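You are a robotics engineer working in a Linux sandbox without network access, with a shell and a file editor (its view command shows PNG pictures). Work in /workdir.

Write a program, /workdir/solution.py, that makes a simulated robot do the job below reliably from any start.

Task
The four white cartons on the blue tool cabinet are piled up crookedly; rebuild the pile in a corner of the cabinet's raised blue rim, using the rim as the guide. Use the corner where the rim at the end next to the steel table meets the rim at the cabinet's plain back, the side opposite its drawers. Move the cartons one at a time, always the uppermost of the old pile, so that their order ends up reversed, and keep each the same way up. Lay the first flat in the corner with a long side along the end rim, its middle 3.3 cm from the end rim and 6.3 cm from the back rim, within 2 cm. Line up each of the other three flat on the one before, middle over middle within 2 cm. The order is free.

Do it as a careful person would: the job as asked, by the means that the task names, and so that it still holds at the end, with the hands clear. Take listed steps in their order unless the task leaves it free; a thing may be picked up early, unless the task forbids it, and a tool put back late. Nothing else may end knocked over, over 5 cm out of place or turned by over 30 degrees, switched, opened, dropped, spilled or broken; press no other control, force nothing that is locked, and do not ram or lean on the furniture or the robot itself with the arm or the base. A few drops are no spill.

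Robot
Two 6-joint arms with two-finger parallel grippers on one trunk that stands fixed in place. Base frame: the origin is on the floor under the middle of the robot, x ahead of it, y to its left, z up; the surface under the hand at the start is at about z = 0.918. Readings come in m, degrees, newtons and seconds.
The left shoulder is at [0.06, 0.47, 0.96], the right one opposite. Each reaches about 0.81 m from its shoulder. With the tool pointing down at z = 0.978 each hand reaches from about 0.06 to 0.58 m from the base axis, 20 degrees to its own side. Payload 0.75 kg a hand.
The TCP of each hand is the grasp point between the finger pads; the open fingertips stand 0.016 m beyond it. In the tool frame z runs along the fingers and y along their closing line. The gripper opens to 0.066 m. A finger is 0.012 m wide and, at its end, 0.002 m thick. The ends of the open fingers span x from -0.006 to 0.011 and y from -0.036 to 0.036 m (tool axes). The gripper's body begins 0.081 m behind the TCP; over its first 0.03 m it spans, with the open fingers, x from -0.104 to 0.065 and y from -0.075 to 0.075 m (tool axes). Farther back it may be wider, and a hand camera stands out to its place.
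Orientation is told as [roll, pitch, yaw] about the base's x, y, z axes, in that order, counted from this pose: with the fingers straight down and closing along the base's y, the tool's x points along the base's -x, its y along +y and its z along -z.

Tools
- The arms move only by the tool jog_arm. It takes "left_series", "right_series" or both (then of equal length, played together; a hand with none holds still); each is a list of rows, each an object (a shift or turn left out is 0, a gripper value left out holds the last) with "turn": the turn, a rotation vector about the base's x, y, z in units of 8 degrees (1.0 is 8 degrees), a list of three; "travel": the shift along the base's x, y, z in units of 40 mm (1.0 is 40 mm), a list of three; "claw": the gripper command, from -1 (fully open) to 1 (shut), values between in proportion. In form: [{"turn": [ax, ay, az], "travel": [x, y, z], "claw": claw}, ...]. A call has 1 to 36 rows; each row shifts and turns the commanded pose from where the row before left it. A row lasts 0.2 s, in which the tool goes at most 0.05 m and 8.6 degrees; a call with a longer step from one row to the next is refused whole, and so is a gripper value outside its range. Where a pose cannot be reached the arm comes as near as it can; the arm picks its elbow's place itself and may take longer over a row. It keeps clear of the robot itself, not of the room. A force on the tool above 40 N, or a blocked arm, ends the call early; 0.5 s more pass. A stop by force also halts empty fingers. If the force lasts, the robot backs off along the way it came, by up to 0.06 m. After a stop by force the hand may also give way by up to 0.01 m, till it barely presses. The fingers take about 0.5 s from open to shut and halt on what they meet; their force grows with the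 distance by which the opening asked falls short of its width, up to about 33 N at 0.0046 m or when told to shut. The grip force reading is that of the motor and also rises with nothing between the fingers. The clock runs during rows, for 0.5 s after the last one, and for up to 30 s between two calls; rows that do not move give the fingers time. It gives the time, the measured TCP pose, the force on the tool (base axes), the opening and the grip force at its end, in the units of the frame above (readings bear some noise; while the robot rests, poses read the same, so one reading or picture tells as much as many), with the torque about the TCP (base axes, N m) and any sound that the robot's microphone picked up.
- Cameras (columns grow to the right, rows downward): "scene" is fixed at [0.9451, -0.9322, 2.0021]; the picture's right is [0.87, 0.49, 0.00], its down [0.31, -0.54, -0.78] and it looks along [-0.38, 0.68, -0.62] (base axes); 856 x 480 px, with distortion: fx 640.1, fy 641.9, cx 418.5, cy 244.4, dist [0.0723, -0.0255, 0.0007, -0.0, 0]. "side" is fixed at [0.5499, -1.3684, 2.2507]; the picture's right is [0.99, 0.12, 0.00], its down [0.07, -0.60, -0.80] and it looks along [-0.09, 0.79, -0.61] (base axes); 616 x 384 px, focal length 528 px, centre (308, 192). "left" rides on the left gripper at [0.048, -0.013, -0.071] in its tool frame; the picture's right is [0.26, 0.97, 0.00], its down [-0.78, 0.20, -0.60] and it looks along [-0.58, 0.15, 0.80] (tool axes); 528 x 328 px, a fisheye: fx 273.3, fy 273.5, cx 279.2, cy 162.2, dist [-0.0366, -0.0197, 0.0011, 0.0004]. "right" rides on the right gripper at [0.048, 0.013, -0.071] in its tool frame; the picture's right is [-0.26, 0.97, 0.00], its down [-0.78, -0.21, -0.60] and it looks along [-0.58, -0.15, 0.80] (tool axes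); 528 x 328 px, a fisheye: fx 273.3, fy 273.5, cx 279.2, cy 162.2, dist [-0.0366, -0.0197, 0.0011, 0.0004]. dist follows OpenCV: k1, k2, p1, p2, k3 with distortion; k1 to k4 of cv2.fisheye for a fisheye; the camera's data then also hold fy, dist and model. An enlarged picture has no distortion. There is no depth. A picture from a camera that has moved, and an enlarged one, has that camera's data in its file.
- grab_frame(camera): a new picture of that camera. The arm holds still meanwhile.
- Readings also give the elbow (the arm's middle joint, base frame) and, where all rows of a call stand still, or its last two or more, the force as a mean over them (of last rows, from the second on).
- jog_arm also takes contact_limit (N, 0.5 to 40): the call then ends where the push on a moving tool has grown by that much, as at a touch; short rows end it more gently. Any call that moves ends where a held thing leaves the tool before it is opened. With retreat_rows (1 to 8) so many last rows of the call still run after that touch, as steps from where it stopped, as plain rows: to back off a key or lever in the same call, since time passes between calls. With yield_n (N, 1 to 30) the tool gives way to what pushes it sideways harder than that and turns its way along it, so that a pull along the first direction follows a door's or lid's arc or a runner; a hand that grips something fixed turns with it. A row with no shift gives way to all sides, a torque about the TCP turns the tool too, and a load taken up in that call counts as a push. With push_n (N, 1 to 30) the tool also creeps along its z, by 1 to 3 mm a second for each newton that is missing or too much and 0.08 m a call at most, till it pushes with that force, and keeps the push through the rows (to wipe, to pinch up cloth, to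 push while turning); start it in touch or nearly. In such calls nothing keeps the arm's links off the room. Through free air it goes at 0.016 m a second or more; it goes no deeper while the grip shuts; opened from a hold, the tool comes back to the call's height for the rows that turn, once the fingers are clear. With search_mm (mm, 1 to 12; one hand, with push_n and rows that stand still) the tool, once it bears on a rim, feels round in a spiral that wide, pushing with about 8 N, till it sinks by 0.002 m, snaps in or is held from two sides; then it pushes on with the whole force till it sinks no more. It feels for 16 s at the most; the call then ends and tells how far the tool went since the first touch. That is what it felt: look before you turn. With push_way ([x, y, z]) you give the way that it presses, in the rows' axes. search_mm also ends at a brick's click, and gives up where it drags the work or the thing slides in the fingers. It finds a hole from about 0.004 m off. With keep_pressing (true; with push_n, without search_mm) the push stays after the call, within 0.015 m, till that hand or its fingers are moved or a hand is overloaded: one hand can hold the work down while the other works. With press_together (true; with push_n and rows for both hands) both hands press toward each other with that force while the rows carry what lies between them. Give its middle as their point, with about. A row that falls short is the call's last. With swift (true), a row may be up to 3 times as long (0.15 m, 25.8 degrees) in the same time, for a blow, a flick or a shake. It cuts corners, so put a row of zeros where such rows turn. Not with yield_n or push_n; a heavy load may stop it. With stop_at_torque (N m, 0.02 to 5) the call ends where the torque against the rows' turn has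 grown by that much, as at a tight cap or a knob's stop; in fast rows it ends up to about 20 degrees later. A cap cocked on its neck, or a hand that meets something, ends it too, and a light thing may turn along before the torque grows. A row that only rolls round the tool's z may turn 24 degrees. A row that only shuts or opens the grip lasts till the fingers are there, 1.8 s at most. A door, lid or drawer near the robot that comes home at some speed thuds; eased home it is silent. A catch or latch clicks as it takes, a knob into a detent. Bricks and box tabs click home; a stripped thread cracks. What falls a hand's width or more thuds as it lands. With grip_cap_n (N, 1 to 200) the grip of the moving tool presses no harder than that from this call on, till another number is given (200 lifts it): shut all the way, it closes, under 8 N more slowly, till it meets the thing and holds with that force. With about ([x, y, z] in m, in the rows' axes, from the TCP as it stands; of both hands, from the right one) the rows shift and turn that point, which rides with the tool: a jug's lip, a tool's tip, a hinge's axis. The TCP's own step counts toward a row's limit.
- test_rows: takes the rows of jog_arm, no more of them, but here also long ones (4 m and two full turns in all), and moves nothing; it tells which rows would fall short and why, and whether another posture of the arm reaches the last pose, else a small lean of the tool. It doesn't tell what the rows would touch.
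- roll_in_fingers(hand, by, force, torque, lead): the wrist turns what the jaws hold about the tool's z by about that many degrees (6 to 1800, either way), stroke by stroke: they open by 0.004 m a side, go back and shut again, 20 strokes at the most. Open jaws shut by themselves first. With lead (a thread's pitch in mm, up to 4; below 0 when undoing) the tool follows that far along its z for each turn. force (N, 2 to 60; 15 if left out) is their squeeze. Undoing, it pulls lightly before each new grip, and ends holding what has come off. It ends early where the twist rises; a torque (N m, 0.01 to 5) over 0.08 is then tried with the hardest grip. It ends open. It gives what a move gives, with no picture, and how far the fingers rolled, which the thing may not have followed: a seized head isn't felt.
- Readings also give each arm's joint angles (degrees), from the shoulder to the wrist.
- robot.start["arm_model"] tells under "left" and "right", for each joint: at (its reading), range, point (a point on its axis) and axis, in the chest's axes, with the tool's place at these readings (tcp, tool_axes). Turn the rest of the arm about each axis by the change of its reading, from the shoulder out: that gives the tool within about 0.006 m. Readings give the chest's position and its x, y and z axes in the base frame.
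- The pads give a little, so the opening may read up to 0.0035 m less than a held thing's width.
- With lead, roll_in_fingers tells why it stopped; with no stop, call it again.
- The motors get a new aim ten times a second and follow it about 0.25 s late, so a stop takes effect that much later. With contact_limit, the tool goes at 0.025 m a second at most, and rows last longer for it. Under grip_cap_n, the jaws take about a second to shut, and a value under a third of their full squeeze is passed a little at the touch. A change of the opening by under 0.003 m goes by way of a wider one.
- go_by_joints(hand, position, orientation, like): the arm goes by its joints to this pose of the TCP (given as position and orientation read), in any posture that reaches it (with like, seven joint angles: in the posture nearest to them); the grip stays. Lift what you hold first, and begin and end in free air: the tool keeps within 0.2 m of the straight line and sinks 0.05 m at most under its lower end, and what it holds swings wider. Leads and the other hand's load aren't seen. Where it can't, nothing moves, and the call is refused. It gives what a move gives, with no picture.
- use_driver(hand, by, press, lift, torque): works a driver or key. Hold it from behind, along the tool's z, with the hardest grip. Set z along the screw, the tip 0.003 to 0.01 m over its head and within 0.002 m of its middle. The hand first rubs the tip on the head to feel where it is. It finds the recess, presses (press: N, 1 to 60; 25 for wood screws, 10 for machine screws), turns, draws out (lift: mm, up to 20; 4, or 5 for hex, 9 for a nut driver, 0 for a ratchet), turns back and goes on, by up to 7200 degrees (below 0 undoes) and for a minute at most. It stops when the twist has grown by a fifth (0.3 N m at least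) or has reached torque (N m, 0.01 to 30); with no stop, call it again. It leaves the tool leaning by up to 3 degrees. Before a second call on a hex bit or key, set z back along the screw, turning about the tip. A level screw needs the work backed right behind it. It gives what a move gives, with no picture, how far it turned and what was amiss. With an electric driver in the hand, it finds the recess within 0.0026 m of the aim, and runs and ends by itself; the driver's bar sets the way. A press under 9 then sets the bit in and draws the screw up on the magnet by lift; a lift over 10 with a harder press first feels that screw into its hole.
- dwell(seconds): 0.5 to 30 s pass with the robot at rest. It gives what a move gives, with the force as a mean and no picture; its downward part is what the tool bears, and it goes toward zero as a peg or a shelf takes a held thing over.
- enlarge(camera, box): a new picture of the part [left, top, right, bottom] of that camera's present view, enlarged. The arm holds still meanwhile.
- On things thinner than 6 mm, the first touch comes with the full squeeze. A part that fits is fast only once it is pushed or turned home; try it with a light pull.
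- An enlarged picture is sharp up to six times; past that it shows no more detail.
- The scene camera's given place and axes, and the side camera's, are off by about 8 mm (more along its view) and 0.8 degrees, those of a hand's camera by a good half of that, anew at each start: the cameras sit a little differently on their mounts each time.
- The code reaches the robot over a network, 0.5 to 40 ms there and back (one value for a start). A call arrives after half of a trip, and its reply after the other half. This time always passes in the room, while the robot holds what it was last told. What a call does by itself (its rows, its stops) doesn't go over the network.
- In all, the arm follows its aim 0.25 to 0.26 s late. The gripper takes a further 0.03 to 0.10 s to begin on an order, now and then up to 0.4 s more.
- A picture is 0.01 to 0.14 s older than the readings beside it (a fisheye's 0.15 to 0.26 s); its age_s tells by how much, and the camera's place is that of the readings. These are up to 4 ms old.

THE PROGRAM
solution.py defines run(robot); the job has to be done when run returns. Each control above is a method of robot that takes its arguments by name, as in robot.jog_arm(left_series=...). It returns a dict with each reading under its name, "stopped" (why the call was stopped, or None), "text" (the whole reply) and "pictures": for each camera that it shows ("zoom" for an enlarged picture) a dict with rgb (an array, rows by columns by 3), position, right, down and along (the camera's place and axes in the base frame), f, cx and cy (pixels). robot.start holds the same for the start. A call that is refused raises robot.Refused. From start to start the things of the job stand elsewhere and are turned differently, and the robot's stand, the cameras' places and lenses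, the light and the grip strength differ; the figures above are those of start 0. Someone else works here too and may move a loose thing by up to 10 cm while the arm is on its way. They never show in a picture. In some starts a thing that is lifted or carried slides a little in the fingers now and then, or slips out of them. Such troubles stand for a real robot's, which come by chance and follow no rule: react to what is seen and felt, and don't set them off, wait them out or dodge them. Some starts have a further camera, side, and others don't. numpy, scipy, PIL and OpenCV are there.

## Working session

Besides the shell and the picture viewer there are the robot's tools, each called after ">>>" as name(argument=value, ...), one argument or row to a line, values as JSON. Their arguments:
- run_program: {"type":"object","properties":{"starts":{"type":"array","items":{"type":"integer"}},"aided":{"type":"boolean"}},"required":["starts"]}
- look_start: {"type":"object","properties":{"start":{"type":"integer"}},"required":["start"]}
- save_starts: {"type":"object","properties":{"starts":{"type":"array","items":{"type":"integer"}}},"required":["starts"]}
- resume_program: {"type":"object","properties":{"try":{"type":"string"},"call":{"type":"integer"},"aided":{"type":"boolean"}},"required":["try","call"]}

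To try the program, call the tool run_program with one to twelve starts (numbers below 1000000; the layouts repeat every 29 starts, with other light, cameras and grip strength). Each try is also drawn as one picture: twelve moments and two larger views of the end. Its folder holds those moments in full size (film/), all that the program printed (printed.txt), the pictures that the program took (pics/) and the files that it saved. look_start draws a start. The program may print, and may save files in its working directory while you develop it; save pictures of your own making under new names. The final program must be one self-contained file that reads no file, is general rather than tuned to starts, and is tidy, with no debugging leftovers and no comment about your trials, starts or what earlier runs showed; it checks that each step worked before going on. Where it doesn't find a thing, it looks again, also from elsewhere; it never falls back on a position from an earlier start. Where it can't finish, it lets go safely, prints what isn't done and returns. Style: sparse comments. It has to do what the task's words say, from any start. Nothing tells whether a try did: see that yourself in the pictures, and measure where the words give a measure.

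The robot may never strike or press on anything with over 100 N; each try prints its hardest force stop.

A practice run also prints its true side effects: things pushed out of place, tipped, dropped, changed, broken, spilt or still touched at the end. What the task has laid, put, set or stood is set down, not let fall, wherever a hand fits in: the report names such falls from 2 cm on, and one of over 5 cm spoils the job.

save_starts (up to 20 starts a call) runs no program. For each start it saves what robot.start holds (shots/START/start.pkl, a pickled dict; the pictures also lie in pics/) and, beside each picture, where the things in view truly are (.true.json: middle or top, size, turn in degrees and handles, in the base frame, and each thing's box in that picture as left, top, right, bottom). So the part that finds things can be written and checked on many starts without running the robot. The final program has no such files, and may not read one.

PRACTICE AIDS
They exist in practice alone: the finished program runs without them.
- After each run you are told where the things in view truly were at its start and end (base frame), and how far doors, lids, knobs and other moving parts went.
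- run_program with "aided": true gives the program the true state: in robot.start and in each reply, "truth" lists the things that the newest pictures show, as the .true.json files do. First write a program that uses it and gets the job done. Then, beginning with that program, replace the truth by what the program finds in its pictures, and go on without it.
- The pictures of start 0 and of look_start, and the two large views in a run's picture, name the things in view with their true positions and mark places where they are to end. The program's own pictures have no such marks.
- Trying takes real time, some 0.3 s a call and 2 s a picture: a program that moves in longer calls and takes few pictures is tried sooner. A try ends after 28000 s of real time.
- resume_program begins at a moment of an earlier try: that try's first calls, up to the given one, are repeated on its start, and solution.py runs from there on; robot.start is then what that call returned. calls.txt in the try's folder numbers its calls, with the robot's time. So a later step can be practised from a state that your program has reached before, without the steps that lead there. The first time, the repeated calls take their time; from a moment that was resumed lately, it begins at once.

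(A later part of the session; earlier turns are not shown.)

```bash
cd /workdir && cat src/p4_plan.py src/p5_job.py
```

```text
GRIP_DEPTH = 0.017
ENTRY = GRIP_DEPTH + 0.012
HOVER = GRIP_DEPTH + 0.04
LIFT = 0.03
REACH = 0.59


def surface(size, centre=(0, 0, 0), step=0.02):
    points = grid(*[np.linspace(-1, 1, 2 + int(side / step)) for side in size])
    return points[np.abs(points).max(1) > 0.999] * size / 2 + centre


def hand_points():
    finger = np.array([a + s * (b - a) for a, b in itertools.combinations(FINGER_HULL, 2) for s in (0.0, 0.3, 0.6, 1.0)])
    finger = np.unique(finger + EY * OPEN_GAP / 2, axis=0)
    return np.concatenate([finger, finger * [1, -1, 1], *(surface(*part) for part in HAND_PARTS)])


HAND_POINTS = hand_points()
CARTON_POINTS = surface(CARTON)


def clearance(arm, R, t, obstacles, points=HAND_POINTS):
    """The least distance of hand and arm from the obstacles at each of a row of tool poses."""
    hand = points @ np.swapaxes(R, 1, 2) + t[:, None]
    limbs = np.stack([end - back * axes[..., 2] for axes, end in links(arm.hand, arm.joints_for(R, t))[:2]
                      for back in np.arange(0, 0.3, 0.04)], 1)
    return np.min([np.minimum(box.distance(hand).min(1), box.distance(limbs).min(1) - 0.045) for box in obstacles], 0)


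def raised(arm, pose, height):
    """The pose lifted, and drawn toward the shoulder as far as the arm's reach asks."""
    t = pose.t + EZ * height
    wrist = t - arm.error.t - WRIST * (arm.error.R.T @ pose.R)[:, 2] - SHOULDERS[arm.hand]
    excess = norm(wrist[:2]) - np.sqrt(max(REACH ** 2 - wrist[2] ** 2, 0))
    return Frame(pose.R, t - max(excess, 0) * unit(wrist * [1, 1, 0]))


def ways(arm, start, goal):
    """Ways to the goal: straight, over the top, round a corner, and with a step aside at either end."""
    def over(a, b, level):
        return [raised(arm, pose, level - pose.t[2]) for pose in (a, b)] + [goal]

    top = max(start.t[2], goal.t[2])
    yield [goal]
    for rise in np.arange(0, 0.25, 0.03):
        yield over(start, goal, top + rise)
    for (near, far), share in itertools.product(((start, goal), (goal, start)), (0.6, 1.0)):
        yield [Frame(near.R, near.t + EY * share * (far.t - near.t)), goal]
    for length, rise, angle in grid((0.05, 0.1), (0.01, 0.05, 0.12), np.arange(8) * np.pi / 4):
        aside = length * turn(EZ * angle)[:, 0]
        yield over(Frame(start.R, start.t + aside), goal, top + rise)
        yield over(start, Frame(goal.R, goal.t + aside), top + rise)


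def route(arm, goal, obstacles, wanted=0.03):
    """The first way to the goal that keeps its distance, or else the one that keeps the most."""
    start = Frame(*arm.tool.pose())
    points = HAND_POINTS
    if arm.load is not None:
        points = np.concatenate([points, arm.tool.to_local(arm.load.to_room(CARTON_POINTS))])
    outcomes = []
    for way in ways(arm, start, goal):
        R, t = path_through([start, *way])
        room = joint_room(arm.joints_for(R, t))
        if room.min() < min(0, room[0], room[-1]) - 2 * DEG:
            continue
        some = np.unique(np.r_[0:len(t):2, len(t) - 1])
        clear = clearance(arm, R[some], t[some], obstacles, points)
        # Next to a tight end the way may be as tight, but it has to widen from there.
        allowed = np.min([clear[i] + 0.15 * norm(t[some] - t[i]) for i in (0, -1)], 0)
        short = (np.minimum(wanted, allowed) - clear).max()
        if short < 0.004:
            return way
        outcomes.append((clear.min() - min(0.012, clear[0] - 0.003, clear[-1] - 0.003), -short, way))
    outcomes = [outcome for outcome in outcomes if outcome[0] > 0]
    if not outcomes:
        raise Trouble(f"the {arm.hand} arm has no free way")
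    return max(outcomes, key=lambda outcome: outcome[1])[2]


class Grips:
    """Ways to hold a flat carton across its width, in the carton's frame: tilted, off its middle, leaning."""

    def __init__(self, table):
        self.table = table
        pitch, offset, lean = table.T
        self.R = about(EY, -pitch) @ TOOL_DOWN @ about(EX, lean)
        self.t = np.outer(-offset, EX) + EZ * (CARTON[2] / 2 - GRIP_DEPTH) - self.R @ PAD
        self.away = np.outer(-np.tan(pitch / 2), EX) + EZ
        self.cost = (((pitch - 15 * DEG) / (30 * DEG)) ** 2 + (np.maximum(pitch - 45 * DEG, 0) / (8 * DEG)) ** 2
                     + (offset / 0.018) ** 2 + (lean / (4 * DEG)) ** 2)

    def __getitem__(self, which):
        return Grips(self.table[np.atleast_1d(which)])

    def poses(self, R, t, height=0.0):
        """Tool poses for carton poses by grips."""
        return R[..., None, :, :] @ self.R, (self.t + height * self.away) @ np.swapaxes(R, -1, -2) + t[..., None, :]

    def on(self, carton, height=0.0):
        R, t = self.poses(carton.R, carton.t, height)
        return Frame(R[0], t[0])

    def strain(self, arm, R, t):
        """Grows as the arm has to stretch; endless where it cannot reach."""
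        q = np.stack([arm.joints_for(*self.poses(R, t, height)) for height in (0.0, ENTRY)])
        stretch = np.maximum(48 * DEG - q[..., 2].min(0), 0) / (12 * DEG)
        return np.where(joint_room(q).min(0) > 0, stretch ** 2, np.inf)

    def fits(self, arm, carton, obstacles):
        R, t = (np.concatenate(column) for column in zip(*(self.poses(carton.R, carton.t, h) for h in (0.0, ENTRY, HOVER))))
        return clearance(arm, R, t, obstacles).min() > 0.008 and clearance(arm, R, t, [carton]).min() > 0


GRIPS = Grips(grid(np.arange(-10, 76, 5) * DEG, np.arange(-0.03, 0.041, 0.01), np.array([0, -5, 5, -9, 9]) * DEG))


def both_ways(carton):
    return [Box(CARTON, carton.R @ turn(EZ * angle), carton.t) for angle in (0, np.pi)]


def usable_grips(arm, carton, obstacles, most=60):
    """The best grips with which the arm gets at a carton, and what each costs."""
    cost = GRIPS.cost + GRIPS.strain(arm, carton.R, carton.t)
    good = (i for i in np.argsort(cost)[:np.isfinite(cost).sum()] if GRIPS[i].fits(arm, carton, obstacles))
    chosen = np.fromiter(itertools.islice(good, most), int)
    return GRIPS[chosen], cost[chosen]


def direct_moves(scene, carton, goal):
    obstacles = scene.obstacles(carton)
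    for arm in scene.arms:
        for source, target in itertools.product(both_ways(carton), both_ways(goal)):
            cost = GRIPS.cost + GRIPS.strain(arm, source.R, source.t) + GRIPS.strain(arm, target.R, target.t)
            for i in np.argsort(cost)[:np.isfinite(cost).sum()]:
                if GRIPS[i].fits(arm, source, obstacles) and GRIPS[i].fits(arm, target, obstacles):
                    yield cost[i], arm, GRIPS[i], source, target
                    break


def free_spots(scene, carton):
    """Flat carton poses on the mat that keep off the rim and the other cartons."""
    table = grid(np.arange(-0.15, 0.16, 0.025), np.arange(-0.275, 0.28, 0.025), np.arange(-60, 61, 15) * DEG)
    R = scene.cabinet.R @ about(EZ, table[:, 2])
    t = scene.cabinet.to_room(np.c_[table[:, :2], np.full(len(table), CARTON[2] / 2)])
    outline = surface(CARTON * [1, 1, 0], step=0.04) @ np.swapaxes(R, 1, 2) + t[:, None]
    free = scene.cabinet.over_mat(outline, -0.014).all(1)
    for other in scene.others(carton):
        free &= other.distance(outline).min(1) > 0.05
    return R[free], t[free], (table[free, 2] / (50 * DEG)) ** 2


def relay_moves(scene, carton, goal):
    """First halves of moves in which the carton is set down on the mat and taken anew."""
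    R, t, spot_cost = free_spots(scene, carton)
    obstacles = scene.obstacles(carton)
    ends = []
    for thing in (carton, goal):
        ends.append([])
        for arm, pose in itertools.product(scene.arms, both_ways(thing)):
            grips, cost = usable_grips(arm, pose, obstacles)
            if len(cost):
                ends[-1].append((arm, pose, grips, cost + grips.strain(arm, R, t)))
    for first, second in itertools.product(*ends):
        total = spot_cost + first[3].min(1) + second[3].min(1)
        for i in np.argsort(total)[:min(np.isfinite(total).sum(), 60)]:
            spot = Box(CARTON, R[i], t[i])
            chosen = [next(((cost[i, j], grips[j]) for j in np.argsort(cost[i])[:6] if np.isfinite(cost[i, j])
                            and grips[j].fits(arm, spot, obstacles)), None)
                      for arm, _, grips, cost in (first, second)]
            if all(chosen):
                yield spot_cost[i] + chosen[0][0] + chosen[1][0], first[0], chosen[0][1], first[1], spot
                break


def plan_move(scene, carton, goal):
    """The arm, the grip, the carton's pose as the grip sees it and where to set it down."""
    detour = 4.0 if carton in scene.old else 12.0
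    moves = list(direct_moves(scene, carton, goal))
    if min((move[0] for move in moves), default=np.inf) > detour:
        moves += [(cost + detour, *rest) for cost, *rest in relay_moves(scene, carton, goal)]
    if not moves:
        raise Halt("a carton is out of reach")
    return min(moves, key=lambda move: move[0])[1:]


def parking(arm):
    shoulder = SHOULDERS[arm.hand]
    return Frame(TOOL_DOWN, shoulder + [0.07, -0.1 * np.sign(shoulder[1]), 0.2])


def lookouts(arm, target, obstacles, pitch=None):
    """Free tool poses from which the hand camera looks toward the target, the handiest first."""
    found = []
    for bearing, radius in grid(np.arange(-80, 81, 20) * DEG, (0.2, 0.3, 0.4)):
        wrist = SHOULDERS[arm.hand] + [radius * np.cos(bearing), radius * np.sin(bearing), 0.36]
        way = target - wrist
        tilt = np.clip(np.arctan2(norm(way[:2]), -way[2] - 0.13) - 37 * DEG, 0, None) if pitch is None else pitch
        R = turn(EZ * np.arctan2(way[1], way[0])) @ turn(-EY * tilt) @ TOOL_DOWN
        pose = Frame(R, wrist + WRIST * R[:, 2])
        if joint_room(arm.joints_for(R, pose.t)) > 0 and clearance(arm, R[None], pose.t[None], obstacles)[0] > 0.05:
            found.append((abs(norm(way[:2]) - 0.4) + radius / 2, pose))
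    return [pose for _, pose in sorted(found, key=lambda f: f[0])]


RIM_GAP = 0.007


def tilt_of(R):
    return np.arccos(np.clip(R[2, 2], -1, 1))


def skew_between(a, b):
    return np.arcsin(min(1.0, abs(a.R[:, 0] @ b.R[:, 1])))


class Job:
    def __init__(self, robot):
        self.arms = [Arm(robot, hand) for hand in HANDS]
        self.scene = Scene(robot, self.arms)
        self.active = None

    def goal(self):
        """Where the next carton belongs."""
        cabinet, new = self.scene.cabinet, self.scene.new
        if new:
            return Box(CARTON, new[-1].R, new[-1].t + EZ * CARTON[2])
        return Box(CARTON, cabinet.R, cabinet.to_room((FROM_BACK_RIM - MAT[0] / 2, FROM_END_RIM - MAT[1] / 2, CARTON[2] / 2)))

    def travel(self, arm, pose):
        obstacles = self.scene.obstacles(arm.load) + [box for other in self.arms if other is not arm for box in other.boxes()]
        arm.follow(route(arm, pose, obstacles), 0.04 if arm.load is None else 0.025)

    def use(self, arm):
        if self.active not in (None, arm):
            self.travel(self.active, parking(self.active))
        self.active = arm

    def prepare(self, arm, target):
        """Finds how the hand camera and the tool truly sit."""
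        self.use(arm)
        poses = [pose for pitch in (45, 60) for pose in lookouts(arm, target, self.scene.obstacles(), pitch * DEG)[:2]]
        for pose in poses:
            self.travel(arm, pose)
            view = arm.calibrate()
            if view is not None and self.scene.place_tool(arm, view):
                return
        raise Halt(f"the {arm.hand} hand's camera could not be lined up")

    def pick(self, arm, grip, carton):
        scene = self.scene
        self.travel(arm, raised(arm, grip.on(carton, HOVER), 0))
        scene.watch(arm, carton)
        for _ in range(3):
            arm.follow([grip.on(carton, ENTRY)], 0.015)
            arm.settle(grip.on(carton, ENTRY), 0.005, 2)
            scene.watch(arm, carton, rough=False)
            entry = grip.on(carton, ENTRY)
            if norm(entry.t - arm.tool.t) < 0.007 and norm(rotvec(entry.R @ arm.tool.R.T)) < 2.5 * DEG:
                break
        else:
            raise Trouble("the fingers do not line up with the carton")
        away = carton.R @ grip.away[0]
        for height in (GRIP_DEPTH - 0.005, 0.0):
            arm.centre_on(carton, 0.0007 if height else 0.0015)
            arm.follow([Frame(arm.tool.R, arm.tool.t + away * (grip.on(carton, height).t - arm.tool.t)[2])], 0.008)
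        if (arm.tool.t - grip.on(carton).t)[2] > 0.007:
            raise Trouble("the fingers did not get round the carton")
        arm.centre_on(carton, 0.0015)
        arm.set_claw(1.0)
        if not CARTON[1] - 0.008 < arm.gap < CARTON[1] + 0.003:
            raise Trouble("the fingers missed the carton")
        carton.t = carton.t + carton.R[:, 1] * carton.to_local(arm.tool.to_room(PAD))[1]
        carton.attach(arm.tool)
        arm.load = carton
        for pile in (scene.old, scene.new, scene.loose):
            if carton in pile:
                pile.remove(carton)
        scene.loose.append(carton)
        arm.follow([raised(arm, arm.tool, LIFT)], 0.012)
        scene.watch_load(arm)

    def holding(self, arm, target, shift):
        """The tool pose that puts the held carton at the target's pose, shifted."""
        R = target.R @ arm.load.R.T
        return Frame(R, target.t + shift - R @ arm.load.t)

    def place(self, arm, grip, target, in_corner):
        scene, carton = self.scene, arm.load
        aside = scene.cabinet.R @ np.array([RIM_GAP, RIM_GAP, 0]) * in_corner
        self.travel(arm, raised(arm, self.holding(arm, target, aside), LIFT))
        scene.watch_load(arm, close_ups=True)
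        for _ in range(3):
            arm.follow([self.holding(arm, target, aside + EZ * 0.014)], 0.012)
            arm.settle(self.holding(arm, target, aside + EZ * 0.014), 0.004, 2)
            scene.watch_load(arm, close_ups=in_corner)
            R, t = carton.pose()
            if norm((target.t + aside - t)[:2]) < 0.004 and norm(rotvec(target.R @ R.T)) < 2.5 * DEG:
                break
        if in_corner:
            arm.follow([self.holding(arm, target, aside + EZ * 0.003)], 0.006)
            arm.follow([self.holding(arm, target, -0.2 * aside + EZ * 0.002)], 0.004)
        self.set_down(arm, target.t[2])
        self.release(arm, target.t[2])
        away = carton.R @ grip.away[0]
        arm.follow([Frame(arm.tool.R, arm.tool.t + away * ENTRY), raised(arm, Frame(arm.tool.R, arm.tool.t + away * HOVER), 0)], 0.012)
        scene.watch(arm, carton, close_ups=True)

    def set_down(self, arm, height):
        """Lowers the held carton till the arm stops following."""
        drop = max(arm.load.pose()[1][2] - height, 0) + 0.003
        for _ in range(4):
            aim = Frame(arm.tool.R, arm.tool.t - EZ * drop)
            arm.follow([aim], 0.005)
            if arm.tool.t[2] - aim.t[2] > 0.002:
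                break
            drop = 0.004

    def release(self, arm, height):
        carton = arm.load
        carton.attach(None)
        carton.R, carton.t[2] = turn(EZ * np.arctan2(carton.R[1, 0], carton.R[0, 0])), height
        arm.load = None
        arm.set_claw(-1.0)

    def step(self):
        """Brings the carton whose turn it is one move nearer to its place."""
        scene = self.scene
        carton = (scene.loose or scene.old)[-1]
        if not scene.confirm(carton):
            raise Trouble("a carton is not where it was")
        goal = self.goal()
        arm, grip, source, target = plan_move(scene, carton, goal)
        while arm.mount is None:
            self.prepare(arm, carton.t)
            goal = self.goal()
            arm, grip, source, target = plan_move(scene, carton, goal)
        self.use(arm)
        carton.R = source.R
        final = norm(target.t - goal.t) < 1e-6
        self.pick(arm, grip, carton)
        self.place(arm, grip, target, final and not scene.new)
        if final and norm(carton.t - goal.t) < 0.01 and skew_between(carton, goal) < 6 * DEG:
            scene.loose.remove(carton)
            scene.new.append(carton)

    def work(self):
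        for arm in self.arms:
            arm.follow([parking(arm)])
        self.scene.survey()
        for _ in range(16):
            if len(self.scene.new) == 4:
                break
            self.step()
        self.travel(self.active, parking(self.active))


def run(robot):
    Job(robot).work()
```

```bash
cd /workdir && cat dev/debug_tail.py dev/tools.py dev/replay.py dev/t_plan.py; ls; ls runs tries 2>/dev/null
```

```text
# ---- debug wrapper (development only) ----
import pickle as _pk, time as _tm, traceback as _tb
def _f(v,s='%.1f'): return ' '.join(s%x for x in np.ravel(v))
class _Rec:
    def __init__(s,robot):
        s._r=robot; s.start=robot.start; s.Refused=robot.Refused; s.log=[('start',{},s._strip(robot.start))]; s.t=0; s.truth=None
    def _strip(s,r):
        r=dict(r); r['pictures']={k:{a:b for a,b in v.items() if a!='rgb'} for k,v in (r.get('pictures') or {}).items()}; return r
    def __getattr__(s,n):
        def call(**k):
            r=getattr(s._r,n)(**k); s.log.append((n,k,s._strip(r))); s.t=r.get('time_s',s.t)
            if r.get('truth'): s.truth=r['truth']
            if r.get('stopped') or 'sound' in r.get('text','').lower() or 'thud' in r.get('text','').lower(): _p('!!',n,r.get('stopped'),'|',r['text'][:400].replace('\n',' / '))
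            return r
        return call
_R=[None]; _MOV=[]; _ERR=[]; _FITS=[]; _V=[1]
_OUT=[None]
def _p(*a): print('[%3d %5.1f]'%(len(_R[0].log)-1,_R[0].t),*a,file=_OUT[0],flush=True)
def _yaw(R): return np.degrees(np.arctan2(R[1,0],R[0,0]))
def _wrap(cls,name,after=None,before=None):
    old=getattr(cls,name) if not isinstance(cls,dict) else cls[name]
    def new(*a,**k):
        t0=_tm.process_time(); b=before(*a,**k) if before else None
        try: r=old(*a,**k)
        except Exception as e:
            if after: after(e,b,_tm.process_time()-t0,*a,**k)
            raise
        if after: after(r,b,_tm.process_time()-t0,*a,**k)
        return r
    if isinstance(cls,dict): cls[name]=new
    else: setattr(cls,name,new)
_wrap(Fit,'refine',lambda r,b,dt,s,*a,**k:_FITS.append(s) if (not _FITS or _FITS[-1] is not s) else None)
def _mv(r,b,dt,s,poses,pace=0):
    _MOV.append((s.hand,b,s.q.copy(),s.sense.copy(),s.aim.R,s.aim.t,s.reading.R,s.reading.t,poses[-1].t-s.tool.t,s.load is not None))
    if _V[0]>1: _p('   follow',s.hand,'to',_f(poses[-1].t*1000,'%.0f'),'miss',_f((s.tool.t-poses[-1].t)*1000),'rot',_f(rotvec(s.tool.R@poses[-1].R.T)/DEG),'sense',_f(s.sense,'%+d'),'bend %.0f'%(s.q[2]/DEG),'n',len(poses))
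_wrap(Arm,'follow',_mv,lambda s,*a,**k:s.q.copy())
def _tru(sc,c):
    T=_R[0].truth
    if not T: return ''
    T=T['things'] if isinstance(T,dict) else T
    cab=[x['top'] for x in T if x['name']=='tool cabinet top']
    if cab: _R[0].cab=np.array(cab[0])
    cs=[x for x in T if 'carton' in x['name']]
    if not cs or 'cab' not in _R[0].__dict__: return ''
    R,t=c.pose(); l=sc.cabinet.to_local(t)
    x=min(cs,key=lambda x:norm(np.array(x['centre'])-_R[0].cab-l))
    return 'vs truth '+_f((l-(np.array(x['centre'])-_R[0].cab))*1000)+' yaw %.1f tilt %.1f/%s'%((_yaw(sc.cabinet.R.T@R)-x['yaw']-90+90)%180-90,tilt_of(R)/DEG,x['tilt'])
def _sup(sc,f):
    vs=[]
    for s,_ in f.matches:
        if s.view not in vs: vs.append(s.view)
    return ' | '.join(' '.join('%d/%d'%(100*f.support(o,v)[0],f.support(o,v)[1]) for o in [sc.cabinet]+sc.cartons) for v in vs)
def _seen(name):
    def after(r,b,dt,sc,*a,**k):
        arm=[x for x in a if isinstance(x,Arm)]; c=[x for x in a if isinstance(x,Box)] or ([arm[0].load] if arm and arm[0].load is not None else sc.cartons[-1:])
        m=name+(' FAIL' if isinstance(r,Exception) or r is False else '')+' %.1fs '%dt
        if _FITS and sc.cabinet is not None: m+=_sup(sc,_FITS[-1])
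        if arm:
            e=arm[0].error; m+='  err '+_f(e.t*1000)+' r '+_f(rotvec(e.R)/DEG)
            _ERR.append((name,arm[0].hand,arm[0].q.copy(),arm[0].reading.R,e.R,e.t,arm[0].load is not None))
        if c: m+='  '+_tru(sc,c[0])
        _p(m)
        if name=='survey' and sc.cabinet is not None:
            _p('  cab',_f(sc.cabinet.t,'%.3f'),'%.1f'%_yaw(sc.cabinet.R))
            for c in sc.old: _p('  ',_f(c.t,'%.3f'),'%.1f'%_yaw(c.R),_tru(sc,c))
        if _HOOK[0]: _HOOK[0](name,sc,_FITS[:])
        del _FITS[:]
    return after
_HOOK=[None]
for _n in ('survey','place_tool','confirm','watch','watch_load','search'):
    if hasattr(Scene,_n): _wrap(Scene,_n,_seen(_n))
def _cal(r,b,dt,s):
    f=_FITS[-1]; _p('calibrate',s.hand,'%.2f/%d'%f.support(s.tool),_f(f.x*f.sigma*([1000]*3+[57.3]*3)))
_wrap(Arm,'calibrate',_cal)
def _pl(r,b,dt,sc,c,g,*a):
    if isinstance(r,Exception): return
    _p('PLAN %.1fs'%dt,r[0].hand,'grip',_f(r[1].table[0]*[57.3,1000,57.3],'%.0f'),'from',_f(r[2].t,'%.3f'),'%.0f'%_yaw(r[2].R),'to',_f(r[3].t,'%.3f'),'%.0f'%_yaw(r[3].R),'direct' if norm(r[3].t-g.t)<1e-6 else 'RELAY')
_wrap(globals(),'plan_move',_pl)
_wrap(Arm,'set_claw',lambda r,b,dt,s,c:_p('claw',c,'gap %.4f'%s.gap))
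_wrap(Arm,'centre_on',lambda r,b,dt,s,*a:_p('   centred %.1f mm in %d'%(r*1000,len(_R[0].log)-b)) if _V[0]>1 and not isinstance(r,Exception) else None,lambda *a:len(_R[0].log))
_run=run
def run(robot):
    _R[0]=_Rec(robot); _V[0]=VERBOSE; _w=_tm.time()
    if getattr(robot,'replay',False) is not True: _OUT[0]=open('dbg.txt','w')
    try: _run(_R[0])
    except Exception as e: _p(_tb.format_exc()[-1500:]); print('CRASH',repr(e))
    _p('END cpu %.0f wall %.0f'%(_tm.process_time(),_tm.time()-_w),_tm.ctime())
    if getattr(robot,'replay',False) is not True:
        _pk.dump({'log':_R[0].log,'mov':_MOV,'err':_ERR},open('rec.pkl','wb'))
import sys,pickle,json,glob,cv2,numpy as np,importlib.util,types
sys.path.insert(0,'/workdir')
def load(parts=None):
    m=types.ModuleType('S')
    for f in sorted(glob.glob('/workdir/src/p*.py'))[:parts]:
        exec(compile(open(f).read(),f,'exec'),m.__dict__)
    return m
def fmt(v,s='%6.1f'): return ' '.join(s%x for x in np.ravel(v))
def draw(view,fit=None,samples=None,scale=1,gamma=0.8):
    im=(255*(view.rgb[:,:,::-1]/255.)**gamma).astype(np.uint8)
    im=cv2.resize(im,None,fx=scale,fy=scale,interpolation=cv2.INTER_CUBIC)
    ms=fit.matches if fit else [(s,np.ones(len(s.uv))) for s in samples]
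    for s,hit in ms:
        if s.view is view:
            for uv,h,k in zip(s.uv,hit,s.kind):
                c=(0,0,255) if h<0.2 else [(0,255,0),(0,200,255),(255,255,0)][k]
                cv2.circle(im,tuple(np.rint(((uv+.5)*scale-.5)*4).astype(int)),4,c,-1,cv2.LINE_AA,2)
    return im
def sheet(ims,cols,name,width=None):
    h=max(i.shape[0] for i in ims);w=max(i.shape[1] for i in ims)
    c=np.zeros((h*((len(ims)+cols-1)//cols),w*cols,3),np.uint8)
    for n,i in enumerate(ims): c[n//cols*h:n//cols*h+i.shape[0],n%cols*w:n%cols*w+i.shape[1]]=i
    if width: c=cv2.resize(c,None,fx=width/c.shape[1],fy=width/c.shape[1],interpolation=cv2.INTER_AREA)
    cv2.imwrite('/workdir/view/'+name,c)
def label(im,t): cv2.putText(im,str(t),(5,18),0,0.55,(0,255,255),2); return im
def start(s): return pickle.load(open(f'/workdir/shots/{s}/start.pkl','rb'))
def things(s):
    t=[]
    for f in glob.glob(f'/workdir/shots/{s}/pics/*.true.json'): t+=json.load(open(f))['things']
    return t
def truth(S,t,cab=None):
    c={tuple(x['centre']):x for x in t if 'carton' in x['name']}
    top=([x['top'] for x in t if x['name']=='tool cabinet top'] or [cab])[0]
    return S.Cabinet(top[0],top[1],0),[S.Box(S.CARTON,S.turn(S.EZ*np.radians(x['yaw']+90)),x['centre']) for x in sorted(c.values(),key=lambda x:x['centre'][2])]
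def camframe(S,p): return S.Frame(np.array([p['right'],p['down'],p['along']]).T,p['position'])
"""Replays a recorded run through the current sources as far as the calls agree in kind."""
from dev.tools import *
import os,re
from PIL import Image
class Diverged(BaseException): pass
class Fake:
    replay=True
    class Refused(Exception): pass
    def __init__(s,run):
        s.dir=glob.glob(f'/workdir/runs/{run}*')[0]
        s.log=pickle.load(open(s.dir+'/rec.pkl','rb'))['log']; s.i=0
        s.files={}
        for f in sorted(glob.glob(s.dir+'/pics/*.json')):
            if 'true' in f: continue
            s.files.setdefault(re.sub(r'^\d+_','',os.path.basename(f))[:-5],[]).append(f[:-5]+'.png')
        s.used={}
        s.paths={}
        for i,(n,k,r) in enumerate(s.log):
            for c in r['pictures']:
                j=s.used.get(c,0); s.used[c]=j+1
                s.paths[i,c]=s.files[c][j] if j<len(s.files[c]) else None
        s.start=s.reply(0)
    def reply(s,i):
        r=dict(s.log[i][2]); r['pictures']={c:dict(p,rgb=np.array(Image.open(s.paths[i,c]).convert('RGB'))) for c,p in r['pictures'].items()}
        return r
    def __getattr__(s,n):
        def call(**k):
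            s.i+=1
            if s.i>=len(s.log) or s.log[s.i][0]!=n: raise Diverged((s.i,n,s.log[s.i][0] if s.i<len(s.log) else None))
            return s.reply(s.i)
        return call
def debug_module(src=None,verbose=1):
    if src:
        m=types.ModuleType('S'); exec(compile(open(src).read(),src,'exec'),m.__dict__); m.VERBOSE=verbose; return m
    m=load(); m.VERBOSE=verbose
    exec(compile(open('/workdir/dev/debug_tail.py').read(),'/workdir/dev/debug_tail.py','exec'),m.__dict__)
    return m
from dev.tools import *
import time
S=load()
class Rb: pass
for s in range(int(sys.argv[1]),int(sys.argv[2])):
    rb=Rb(); rb.start=start(s)
    J=S.Job(rb); sc=J.scene
    sc.cabinet,sc.old=truth(S,things(s),{23:[.55,.28],38:[.55,.23]}.get(s))
    def put(a,p):
        a.reading=p; a.q=S.joint_angles(a.hand,p.R,p.t); a.reset_tool()
    for a in J.arms: put(a,S.parking(a))
    out=[];t0=time.time()
    try:
      while len(sc.new)<4:
        c=(sc.loose or sc.old)[-1]; g=J.goal()
        a,gr,src,tg=S.plan_move(sc,c,g)
        for o in J.arms:
            if o is not a: put(o,S.parking(o))
        w1=S.route(a,S.raised(a,gr.on(src,S.HOVER),0),sc.obstacles())
        b1=a.joints_for(gr.on(src).R,gr.on(src).t)[2]*57.3; b2=a.joints_for(gr.on(tg).R,gr.on(tg).t)[2]*57.3
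        put(a,gr.on(src)); c.R=src.R; c.attach(a.tool); a.load=c; put(a,S.raised(a,a.tool,S.LIFT))
        w2=S.route(a,S.raised(a,gr.on(tg),S.LIFT),sc.obstacles(c))
        c.attach(None); a.load=None; c.R,c.t=tg.R,tg.t; put(a,S.raised(a,gr.on(tg,S.HOVER),0)); S.route(a,S.parking(a),sc.obstacles())
        (sc.loose or sc.old).pop(); fin=S.norm(tg.t-g.t)<1e-6
        (sc.new if fin else sc.loose).append(c)
        out.append('%s%s(%d,%d)%s'%(a.hand[0].upper(),fmt(gr.table[0]*[57.3,1000,57.3],'%.0f').replace(' ','/'),b1,b2,';' if fin else '>'))
    except Exception as e: out.append(repr(e))
    print(s,' '.join(out),'%.1fs'%(time.time()-t0),'look',[len(S.lookouts(a,sc.cabinet.t,sc.obstacles(),.8)) for a in J.arms])
__pycache__
build
dev
pics
py
runs
shots
solution.py
src
start0
view
runs:
003_start0
004_start26
005_start13
006_start15
007_start15
008_start10
008_start2
008_start26
008_start5
009_start10
009_start2
009_start26
```

```bash
cd /workdir && cat runs/008_start10/dbg.txt | cut -c1-220 | head -120; ls runs/008_start2 runs/008_start2/film; cat runs/008_start2/printed.txt
```

```text
[  1   3.0]    follow left to 130 370 1160 miss -0.6 -1.2 0.4 rot 0.4 -0.0 -0.1 sense -1 -1 +1 -1 +1 -1 bend 92 n 1
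[  2   5.9]    follow right to 130 -370 1160 miss -2.0 0.2 5.1 rot 0.4 -0.3 0.1 sense +1 -1 +1 +0 +1 +1 bend 92 n 1
[  6   5.9] survey 9.7s 100/126 95/30 82/32 88/27 94/52 | 97/112 97/20 71/25 91/23 97/30 | 100/136 97/115 92/130 90/105 88/208 | 95/130 98/86 94/108 93/101 94/148  vs truth -0.9 0.7 -0.5 yaw -0.0 tilt 0.4/0
[  6   5.9]   cab 0.498 0.186 0.890 0.0
[  6   5.9]    0.486 0.007 0.909 0.5 vs truth -1.3 2.5 -0.5 yaw 0.4 tilt 0.2/0
[  6   5.9]    0.493 0.006 0.950 161.3 vs truth -0.9 1.4 -0.5 yaw -0.7 tilt 0.5/0
[  6   5.9]    0.481 0.011 0.991 16.4 vs truth -1.2 1.6 0.5 yaw 0.4 tilt 0.3/0
[  6   5.9]    0.492 0.005 1.030 175.0 vs truth -0.9 0.7 -0.5 yaw -0.0 tilt 0.4/0
[  8   5.9] confirm 0.5s 100/151 98/84 92/129 93/104 89/206 | 94/211 97/49 95/108 95/99 95/146  vs truth -0.9 0.8 -0.6 yaw 0.1 tilt 0.4/0
[  8   5.9] PLAN 1.0s left grip 50 10 5 from 0.492 0.005 1.029 -5 to 0.340 -0.113 0.910 0 direct
[  9  20.7]    follow left to 303 233 1179 miss 1.6 3.4 -2.6 rot -0.1 0.2 0.1 sense +1 +1 -1 -1 -1 +1 bend 95 n 1
[ 11  21.7] calibrate left 1.00/124 3.6 1.5 -1.5 -0.0 0.1 -0.1
[ 11  21.7] place_tool 0.2s 99/66 84/42 80/38 82/55 80/72  err 0.0 0.0 2.1 r -0.9 1.6 2.3  vs truth -0.9 0.8 -0.6 yaw 0.1 tilt 0.4/0
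[ 11  21.7] PLAN 0.9s left grip 50 10 5 from 0.500 -0.001 1.029 -5 to 0.348 -0.119 0.910 0 direct
[ 12  26.4]    follow left to 454 4 1102 miss -1.3 -6.9 -12.7 rot 0.9 0.5 -0.3 sense -1 +1 -1 +1 +1 -1 bend 44 n 1
[ 14  27.4] watch 0.1s 97/38 0/0 0/0 0/0 98/105  err 4.9 -1.2 -2.4 r -1.6 0.9 1.3  vs truth 0.0 -0.7 -0.5 yaw -0.1 tilt 0.3/0
[ 15  28.9]    follow left to 468 2 1074 miss 2.7 1.7 -1.9 rot -0.1 0.0 0.3 sense +1 -1 +1 +1 -1 -1 bend 45 n 1
[ 17  29.9] watch 0.1s 99/29 0/0 0/0 0/0 94/110  err 4.9 -1.0 -2.2 r -1.6 0.9 1.3  vs truth 0.1 -0.8 -0.4 yaw -0.2 tilt 0.3/0
[ 18  30.9]    follow left to 468 2 1073 miss -2.4 -0.8 0.0 rot -0.0 -0.0 -0.0 sense -1 -1 +1 +1 -1 -1 bend 46 n 1
[ 19  31.9]    follow left to 467 2 1073 miss 1.1 1.4 -2.3 rot 0.1 0.1 0.2 sense +1 -1 +1 +1 -1 -1 bend 46 n 1
[ 20  32.8]    follow left to 466 2 1070 miss -0.8 -0.5 0.2 rot -0.1 -0.0 -0.2 sense -1 -1 +1 +1 -1 -1 bend 46 n 1
[ 20  32.8]    centred 0.7 mm in 3
[ 21  34.3]    follow left to 471 1 1057 miss -1.3 1.6 1.5 rot 0.1 -0.1 -0.1 sense +1 +1 +1 +1 -1 -1 bend 48 n 1
[ 21  34.3]    centred 0.8 mm in 0
[ 22  35.8]    follow left to 476 2 1045 miss 0.6 0.2 -0.8 rot 0.1 -0.0 0.2 sense +1 +1 +1 +1 -1 -1 bend 49 n 1
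[ 22  35.8]    centred 1.1 mm in 0
[ 23  37.4] claw 1.0 gap 0.0588
[ 24  39.1]    follow left to 477 2 1074 miss 2.7 1.0 -1.4 rot 0.4 0.3 0.5 sense +1 +1 -1 -1 +1 +1 bend 42 n 1
[ 26  40.1] watch_load 0.2s 100/26 0/0 0/0 100/6 89/80  err 3.9 0.8 -1.2 r -1.8 0.9 1.2  vs truth -0.0 1.7 1.0 yaw 0.9 tilt 1.7/1
[ 27  44.0]    follow left to 330 -111 955 miss -5.8 -1.6 -1.1 rot -0.0 -0.7 -0.7 sense -1 +1 -1 +1 -1 -1 bend 30 n 3
[ 31  45.0] watch_load 0.7s 39/17 13/12 67/12 78/25 97/79 | 99/111 98/99 89/93 55/133 74/176 | 83/93 99/73 87/78 78/67 74/122  err 3.8 -0.1 -2.3 r -2.0 0.1 1.6  vs truth -1.2 -0.2 0.3 yaw -0.1 tilt 1.8/1
[ 32  47.1]    follow left to 329 -111 939 miss 2.8 3.4 -1.0 rot 0.2 0.3 0.2 sense +1 +1 -1 -1 +1 +1 bend 29 n 1
[ 33  48.2]    follow left to 329 -111 939 miss -1.8 -0.5 1.0 rot 0.2 -0.0 -0.1 sense -1 +1 -1 +1 +1 +1 bend 28 n 1
[ 37  49.3] watch_load 0.6s 55/29 70/10 62/16 68/34 93/79 | 98/109 97/102 88/94 69/104 76/159 | 84/93 97/85 91/83 80/53 70/114  err 3.5 1.9 -3.8 r -2.0 -0.2 1.3  vs truth -1.4 0.8 -0.8 yaw -0.4 tilt 0.4/1
[ 38  51.5]    follow left to 329 -111 928 miss 0.6 -0.0 0.9 rot -0.5 -0.2 0.1 sense +1 +1 -1 -1 -1 -1 bend 27 n 1
[ 39  53.4]    follow left to 321 -120 927 miss -1.4 0.4 -0.4 rot 0.3 0.1 -0.1 sense -1 +1 -1 -1 +1 +1 bend 21 n 1
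[ 40  54.5]    follow left to 320 -119 922 miss 0.5 -1.4 2.2 rot -0.3 -1.2 -0.1 sense -1 +1 +1 +1 -1 -1 bend 22 n 1
[ 41  56.4] claw -1.0 gap 0.0661
[ 42  58.7]    follow left to 292 -107 983 miss 0.7 -1.0 -2.7 rot 0.4 1.1 -0.1 sense -1 -1 +1 +1 +1 -1 bend 24 n 2
[ 46  59.7] watch 0.6s 65/58 89/59 88/38 64/23 97/76 | 100/127 97/83 85/87 69/128 99/158 | 91/99 98/80 86/78 77/64 94/98  err 3.9 0.1 -3.2 r -1.4 0.7 1.6  vs truth -0.7 0.0 -0.3 yaw -0.6 tilt 0.2/0
[ 48  59.7] confirm 0.4s 100/106 98/117 90/130 88/209 99/115 | 94/120 98/86 92/107 98/167 100/36  vs truth -0.8 0.5 -0.2 yaw -0.3 tilt 0.3/0
[ 48  59.7] PLAN 0.0s right grip 45 0 0 from 0.490 0.004 0.990 16 to 0.346 -0.122 0.950 -1 direct
[ 49  65.3]    follow left to 130 370 1160 miss 1.6 -1.6 19.1 rot -1.4 -0.8 0.0 sense +1 -1 -1 -1 +1 +1 bend 87 n 1
[ 50  68.1]    follow right to 240 -114 1179 miss -1.3 3.1 -7.7 rot -0.8 0.5 0.8 sense +1 +1 -1 -1 -1 -1 bend 79 n 1
[ 52  69.1] calibrate right 0.96/129 -5.5 -2.1 -0.8 0.0 0.2 0.2
[ 52  69.1] place_tool 0.2s 99/87 83/34 97/50 89/55 100/12  err -1.9 3.0 0.5 r 1.6 2.0 -0.9  vs truth -0.7 0.0 -0.3 yaw -0.6 tilt 0.2/0
[ 52  69.1] PLAN 0.0s right grip 40 0 0 from 0.490 0.004 0.990 16 to 0.346 -0.122 0.950 -1 direct
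[ 53  72.2]    follow right to 463 -4 1064 miss 2.3 -5.4 -9.2 rot -0.6 0.3 -0.3 sense -1 +1 -1 +1 +1 -1 bend 42 n 1
[ 55  73.2] watch 0.1s 100/54 0/0 91/25 93/65 0/0  err 0.9 1.8 0.0 r 2.3 1.2 -1.4  vs truth -2.5 1.9 -0.3 yaw -0.4 tilt 0.2/0
[ 56  74.6]    follow right to 471 0 1036 miss -1.6 2.9 -1.5 rot 0.2 0.1 0.2 sense +1 +1 -1 +1 -1 -1 bend 40 n 1
[ 58  75.7] watch 0.1s 100/41 0/0 74/8 100/95 0/0  err 1.0 1.7 -0.1 r 2.3 1.2 -1.4  vs truth -2.7 2.1 -0.2 yaw -0.4 tilt 0.2/0
[ 59  76.7]    follow right to 473 1 1035 miss 2.4 -0.8 0.1 rot 0.1 -0.1 -0.2 sense -1 +1 -1 +1 -1 -1 bend 40 n 1
[ 60  77.6]    follow right to 474 1 1035 miss -1.7 1.9 0.0 rot 0.1 0.0 0.3 sense +1 +1 -1 +1 -1 -1 bend 40 n 1
[ 61  78.6]    follow right to 474 1 1035 miss 0.7 -0.8 -0.1 rot -0.0 0.1 -0.0 sense -1 +1 -1 +1 -1 -1 bend 40 n 1
[ 62  79.5]    follow right to 474 1 1035 miss -0.5 0.5 -0.1 rot 0.0 0.1 0.1 sense +1 +1 -1 +1 -1 -1 bend 40 n 1
[ 62  79.5]    centred 0.7 mm in 4
[ 63  81.2]    follow right to 479 3 1019 miss -2.3 -1.2 7.0 rot 0.7 -0.4 -0.3 sense -1 +1 +1 -1 -1 +1 bend 42 n 1
[ 63  81.2]    centred 0.3 mm in 0
[ 64  82.9]    follow right to 483 4 1007 miss 0.8 -2.4 -7.3 rot -0.8 0.4 -0.1 sense -1 +1 +1 -1 -1 +1 bend 43 n 1
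[ 65  83.8]    follow right to 482 4 1000 miss 0.6 -0.2 -4.6 rot -0.4 0.2 0.0 sense +1 +1 +1 -1 -1 +1 bend 43 n 1
[ 65  83.8]    centred 0.4 mm in 1
[ 66  85.4] claw 1.0 gap 0.0582
[ 67  87.1]    follow right to 482 4 1025 miss -0.1 3.2 2.4 rot 0.0 0.1 0.1 sense +1 +1 -1 +1 +1 -1 bend 35 n 1
[ 69  88.1] watch_load 0.2s 100/14 0/0 0/0 0/0 95/98  err 1.0 1.7 0.0 r 2.4 1.2 -1.4  vs truth -2.0 2.2 -0.8 yaw -0.7 tilt 0.8/0
[ 70  91.4]    follow right to 339 -121 986 miss -0.7 -2.1 4.2 rot -0.2 -0.3 -0.0 sense +1 +1 +1 -1 -1 +1 bend 93 n 3
[ 74  92.5] watch_load 0.6s 0/0 89/11 84/6 0/0 97/98 | 99/109 89/81 73/148 99/118 80/167 | 89/81 90/82 97/131 92/71 76/111  err -0.0 -1.0 -1.3 r 2.1 2.4 -1.2  vs truth -0.7 -1.0 1.0 yaw 0.1 tilt 1.0/1
[ 75  94.6]    follow right to 339 -121 970 miss -1.1 -0.7 7.2 rot 0.4 -0.5 -0.3 sense +1 +1 +1 -1 -1 +1 bend 95 n 1
[ 76  95.6]    follow right to 339 -121 970 miss 1.0 -1.9 0.9 rot 0.1 -0.1 -0.0 sense -1 +1 +1 +1 -1 -1 bend 95 n 1
[ 78  96.6] watch_load 0.2s 0/0 61/8 89/10 0/0 99/92  err 0.0 -1.0 -1.5 r 2.8 2.6 -1.6  vs truth -1.6 -0.2 0.6 yaw -0.6 tilt 1.2/1
[ 79  98.7]    follow right to 340 -124 952 miss 1.2 -0.8 3.7 rot 0.1 -0.3 0.1 sense -1 +1 +1 -1 -1 +1 bend 97 n 1
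[ 80 100.0] claw -1.0 gap 0.0658
[ 81 102.3]    follow right to 321 -125 1011 miss -1.9 2.8 -3.3 rot -0.4 0.4 -0.2 sense +1 -1 -1 +1 +1 -1 bend 92 n 2
[ 85 103.3] watch 0.6s 100/26 96/38 91/20 0/0 84/83 | 100/123 89/90 75/151 100/85 81/191 | 86/93 90/73 96/130 85/62 77/133  err -0.4 0.8 -2.8 r 1.9 1.7 -1.5  vs truth -1.6 1.2 -0.7 yaw -0.6 tilt 0.2/0
[ 87 103.3] confirm 0.5s 100/125 93/119 91/202 99/64 85/155 | 94/33 91/86 93/167 83/44 74/111  vs truth -1.6 1.9 -1.1 yaw -1.1 tilt 0.4/0
[ 87 103.3] PLAN 0.9s left grip 40 0 0 from 0.501 0.000 0.949 -20 to 0.381 0.104 0.910 30 RELAY
[ 88 109.2]    follow right to 130 -370 1160 miss 2.5 0.9 8.9 rot 1.4 -0.6 -0.3 sense -1 -1 +1 +1 +1 -1 bend 90 n 3
[ 89 113.1]    follow left to 475 10 1023 miss 1.5 2.1 -14.1 rot 0.6 1.1 0.1 sense +1 +1 -1 +1 -1 +1 bend 49 n 1
[ 91 114.2] watch 0.1s 96/75 0/0 99/87 0/0 0/0  err 5.5 1.6 -2.6 r -1.5 0.9 1.5  vs truth -0.6 1.1 -1.0 yaw -0.9 tilt 0.4/0
[ 92 115.6]    follow left to 485 6 995 miss -2.6 -0.5 -2.0 rot 0.1 0.2 -0.1 sense -1 +1 +1 +1 -1 -1 bend 49 n 1
[ 94 116.6] watch 0.1s 99/59 0/0 100/115 0/0 0/0  err 5.3 1.6 -2.2 r -1.5 1.0 1.5  vs truth -0.6 0.9 -0.9 yaw -0.9 tilt 0.3/0
[ 95 117.7]    follow left to 483 6 993 miss 1.4 1.3 -0.7 rot 0.0 -0.1 0.3 sense +1 +1 +1 +1 -1 -1 bend 50 n 1
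[ 96 118.6]    follow left to 483 6 992 miss -1.3 -0.8 -1.0 rot 0.0 0.3 -0.2 sense -1 +1 +1 +1 -1 -1 bend 50 n 1
[ 97 119.5]    follow left to 483 6 991 miss 1.6 1.3 -2.7 rot 0.0 -0.2 0.1 sense +1 +1 +1 +1 -1 -1 bend 50 n 1
[ 98 120.5]    follow left to 483 6 989 miss -3.1 -1.1 -0.8 rot 0.4 0.2 -0.3 sense -1 +1 +1 +1 -1 -1 bend 50 n 1
[ 98 120.5]    centred 2.0 mm in 4
[ 99 121.8]    follow left to 483 4 979 miss 3.3 2.7 5.0 rot -0.4 -0.2 0.4 sense +1 +1 +1 +1 -1 -1 bend 50 n 1
[100 122.7]    follow left to 485 5 984 miss -2.2 -1.9 -1.5 rot 0.3 -0.1 -0.3 sense -1 +1 +1 +1 -1 -1 bend 50 n 1
[101 123.6]    follow left to 485 5 982 miss 1.6 1.4 -0.5 rot -0.1 0.2 0.2 sense +1 +1 +1 +1 -1 -1 bend 50 n 1
[102 124.5]    follow left to 485 5 982 miss -1.8 -2.1 0.0 rot 0.0 -0.1 -0.1 sense -1 +1 +1 +1 -1 -1 bend 50 n 1
[103 125.5]    follow left to 485 5 982 miss 1.6 0.9 -0.3 rot -0.2 0.0 0.2 sense +1 +1 +1 +1 -1 -1 bend 50 n 1
[103 125.5]    centred 1.3 mm in 4
[104 127.0]    follow left to 492 4 967 miss -0.9 1.3 2.3 rot -0.3 0.1 -0.1 sense +1 +1 +1 +1 -1 -1 bend 51 n 1
[105 127.9]    follow left to 489 4 969 miss -1.6 -1.3 -0.9 rot 0.2 -0.2 -0.1 sense -1 +1 +1 +1 -1 -1 bend 51 n 1
[106 128.9]    follow left to 489 4 968 miss 0.9 2.4 -3.4 rot 0.4 0.6 0.2 sense +1 +1 +1 +1 -1 -1 bend 51 n 1
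[107 129.8]    follow left to 488 5 965 miss -1.7 -1.6 0.5 rot -0.0 -0.2 -0.2 sense -1 +1 +1 +1 -1 -1 bend 51 n 1
[108 130.8]    follow left to 488 4 965 miss 1.2 0.9 -0.2 rot 0.1 -0.0 0.1 sense +1 +1 +1 +1 -1 -1 bend 51 n 1
[108 130.8]    centred 1.3 mm in 4
[109 132.3] claw 1.0 gap 0.0582
[110 134.0]    follow left to 490 6 995 miss 3.9 -3.3 5.0 rot -0.5 -0.4 -0.0 sense +1 -1 -1 -1 +1 +1 bend 45 n 1
[112 135.0] watch_load 0.1s 100/35 0/0 0/0 0/0 99/105  err 5.1 1.7 -2.7 r -1.7 0.8 1.3  vs truth 0.3 0.9 -1.6 yaw -0.2 tilt 1.1/1
[113 138.3]    follow left to 368 96 956 miss -3.3 -0.2 6.2 rot 0.6 0.0 -0.4 sense -1 +1 +1 +1 -1 -1 bend 67 n 3
[117 139.4] watch_load 0.6s 92/95 81/77 0/0 0/0 99/109 | 99/58 99/178 100/38 88/184 76/133 | 99/62 93/146 100/3 94/111 99/102  err 3.6 4.2 -2.8 r -1.4 -0.4 1.5  vs truth -0.9 2.9 -1.2 yaw -1.0 tilt 1.5/1
[118 141.6]    follow left to 368 97 940 miss 1.2 3.6 -2.5 rot 0.0 0.1 0.3 sense +1 +1 +1 -1 -1 -1 bend 68 n 1
[119 142.5]    follow left to 368 97 940 miss -0.8 -1.7 -0.2 rot -0.2 -0.1 0.1 sense -1 +1 -1 +1 +1 +1 bend 67 n 1
[121 143.5] watch_load 0.2s 92/75 94/65 0/0 0/0 99/109  err 2.9 5.1 -2.4 r -1.3 -0.5 1.5  vs truth -2.3 4.3 -1.1 yaw -0.4 tilt 0.3/0
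[122 145.6]    follow left to 367 95 923 miss -0.8 -0.8 2.2 rot 0.0 -0.2 -0.4 sense -1 +1 +1 +1 -1 -1 bend 68 n 1
[123 147.9] claw -1.0 gap 0.0662
[124 150.3]    follow left to 348 83 982 miss 1.4 -0.3 -1.6 rot 0.2 0.1 0.1 sense -1 -1 -1 -1 +1 +1 bend 61 n 2
[128 151.3] watch 0.6s 99/94 84/69 0/0 0/0 100/80 | 96/65 99/190 100/48 88/196 75/166 | 100/71 92/146 100/5 94/113 97/147  err 5.0 2.8 -3.0 r -1.2 -0.5 1.7  vs truth -1.1 1.5 -0.4 yaw -0.4 tilt 0.2/0
[130 151.3] confirm 0.4s 96/64 100/197 99/54 85/202 74/166 | 100/70 91/146 100/8 94/116 98/147  vs truth -1.3 1.7 -0.7 yaw -0.3 tilt 0.3/0
[130 151.3] PLAN 0.0s right grip 40 0 0 from 0.380 0.099 0.909 31 to 0.349 -0.123 0.989 -1 direct
[131 155.8]    follow left to 130 370 1160 miss 0.2 0.1 10.9 rot -1.4 -0.9 0.0 sense +1 -1 -1 -1 +1 +1 bend 89 n 1
[132 160.6]    follow right to 355 84 984 miss -3.9 -2.4 -18.8 rot -1.3 1.3 0.6 sense +1 +1 +1 -1 -1 +1 bend 51 n 3
[134 161.6] watch 0.1s 100/57 69/68 0/0 0/0 100/81  err 1.7 3.8 -0.1 r 2.1 2.0 -2.1  vs truth -1.6 4.1 -0.3 yaw -1.3 tilt 0.3/0
[135 163.0]    follow right to 364 92 956 miss 4.1 -1.0 0.3 rot -0.1 0.1 -0.2 sense -1 +1 -1 -1 -1 +1 bend 49 n 1
[137 164.1] watch 0.1s 100/52 74/74 0/0 0/0 100/83  err 1.5 3.5 0.2 r 2.1 2.1 -2.0  vs truth -2.2 4.3 0.1 yaw -1.1 tilt 0.3/0
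[138 165.1]    follow right to 365 93 957 miss -0.6 2.4 0.9 rot 0.5 -0.3 -0.1 sense +1 +1 -1 -1 -1 +1 bend 49 n 1
[139 166.0]    follow right to 367 94 958 miss 1.1 -0.1 -0.3 rot -0.1 -0.0 0.1 sense -1 +1 -1 -1 -1 +1 bend 49 n 1
[139 166.0]    centred 0.7 mm in 2
[140 167.8]    follow right to 373 98 940 miss -0.9 -1.0 1.2 rot -0.2 -0.0 0.2 sense -1 +1 -1 -1 -1 +1 bend 49 n 1
runs/008_start2:
calls.txt
dbg.txt
film
film.png
pics
printed.txt
rec.pkl
solution.py

runs/008_start2/film:
00_0s.png
01_6s.png
02_6s.png
03_6s.png
04_15s.png
05_21s.png
06_21s.png
07_26s.png
08_32s.png
09_37s.png
10_37s.png
11_40s.png
CRASH Trouble('the left arm was stopped: stopped in row 14 (left hand): the held thing left the tool; the commanded pose is now the measured one')
```

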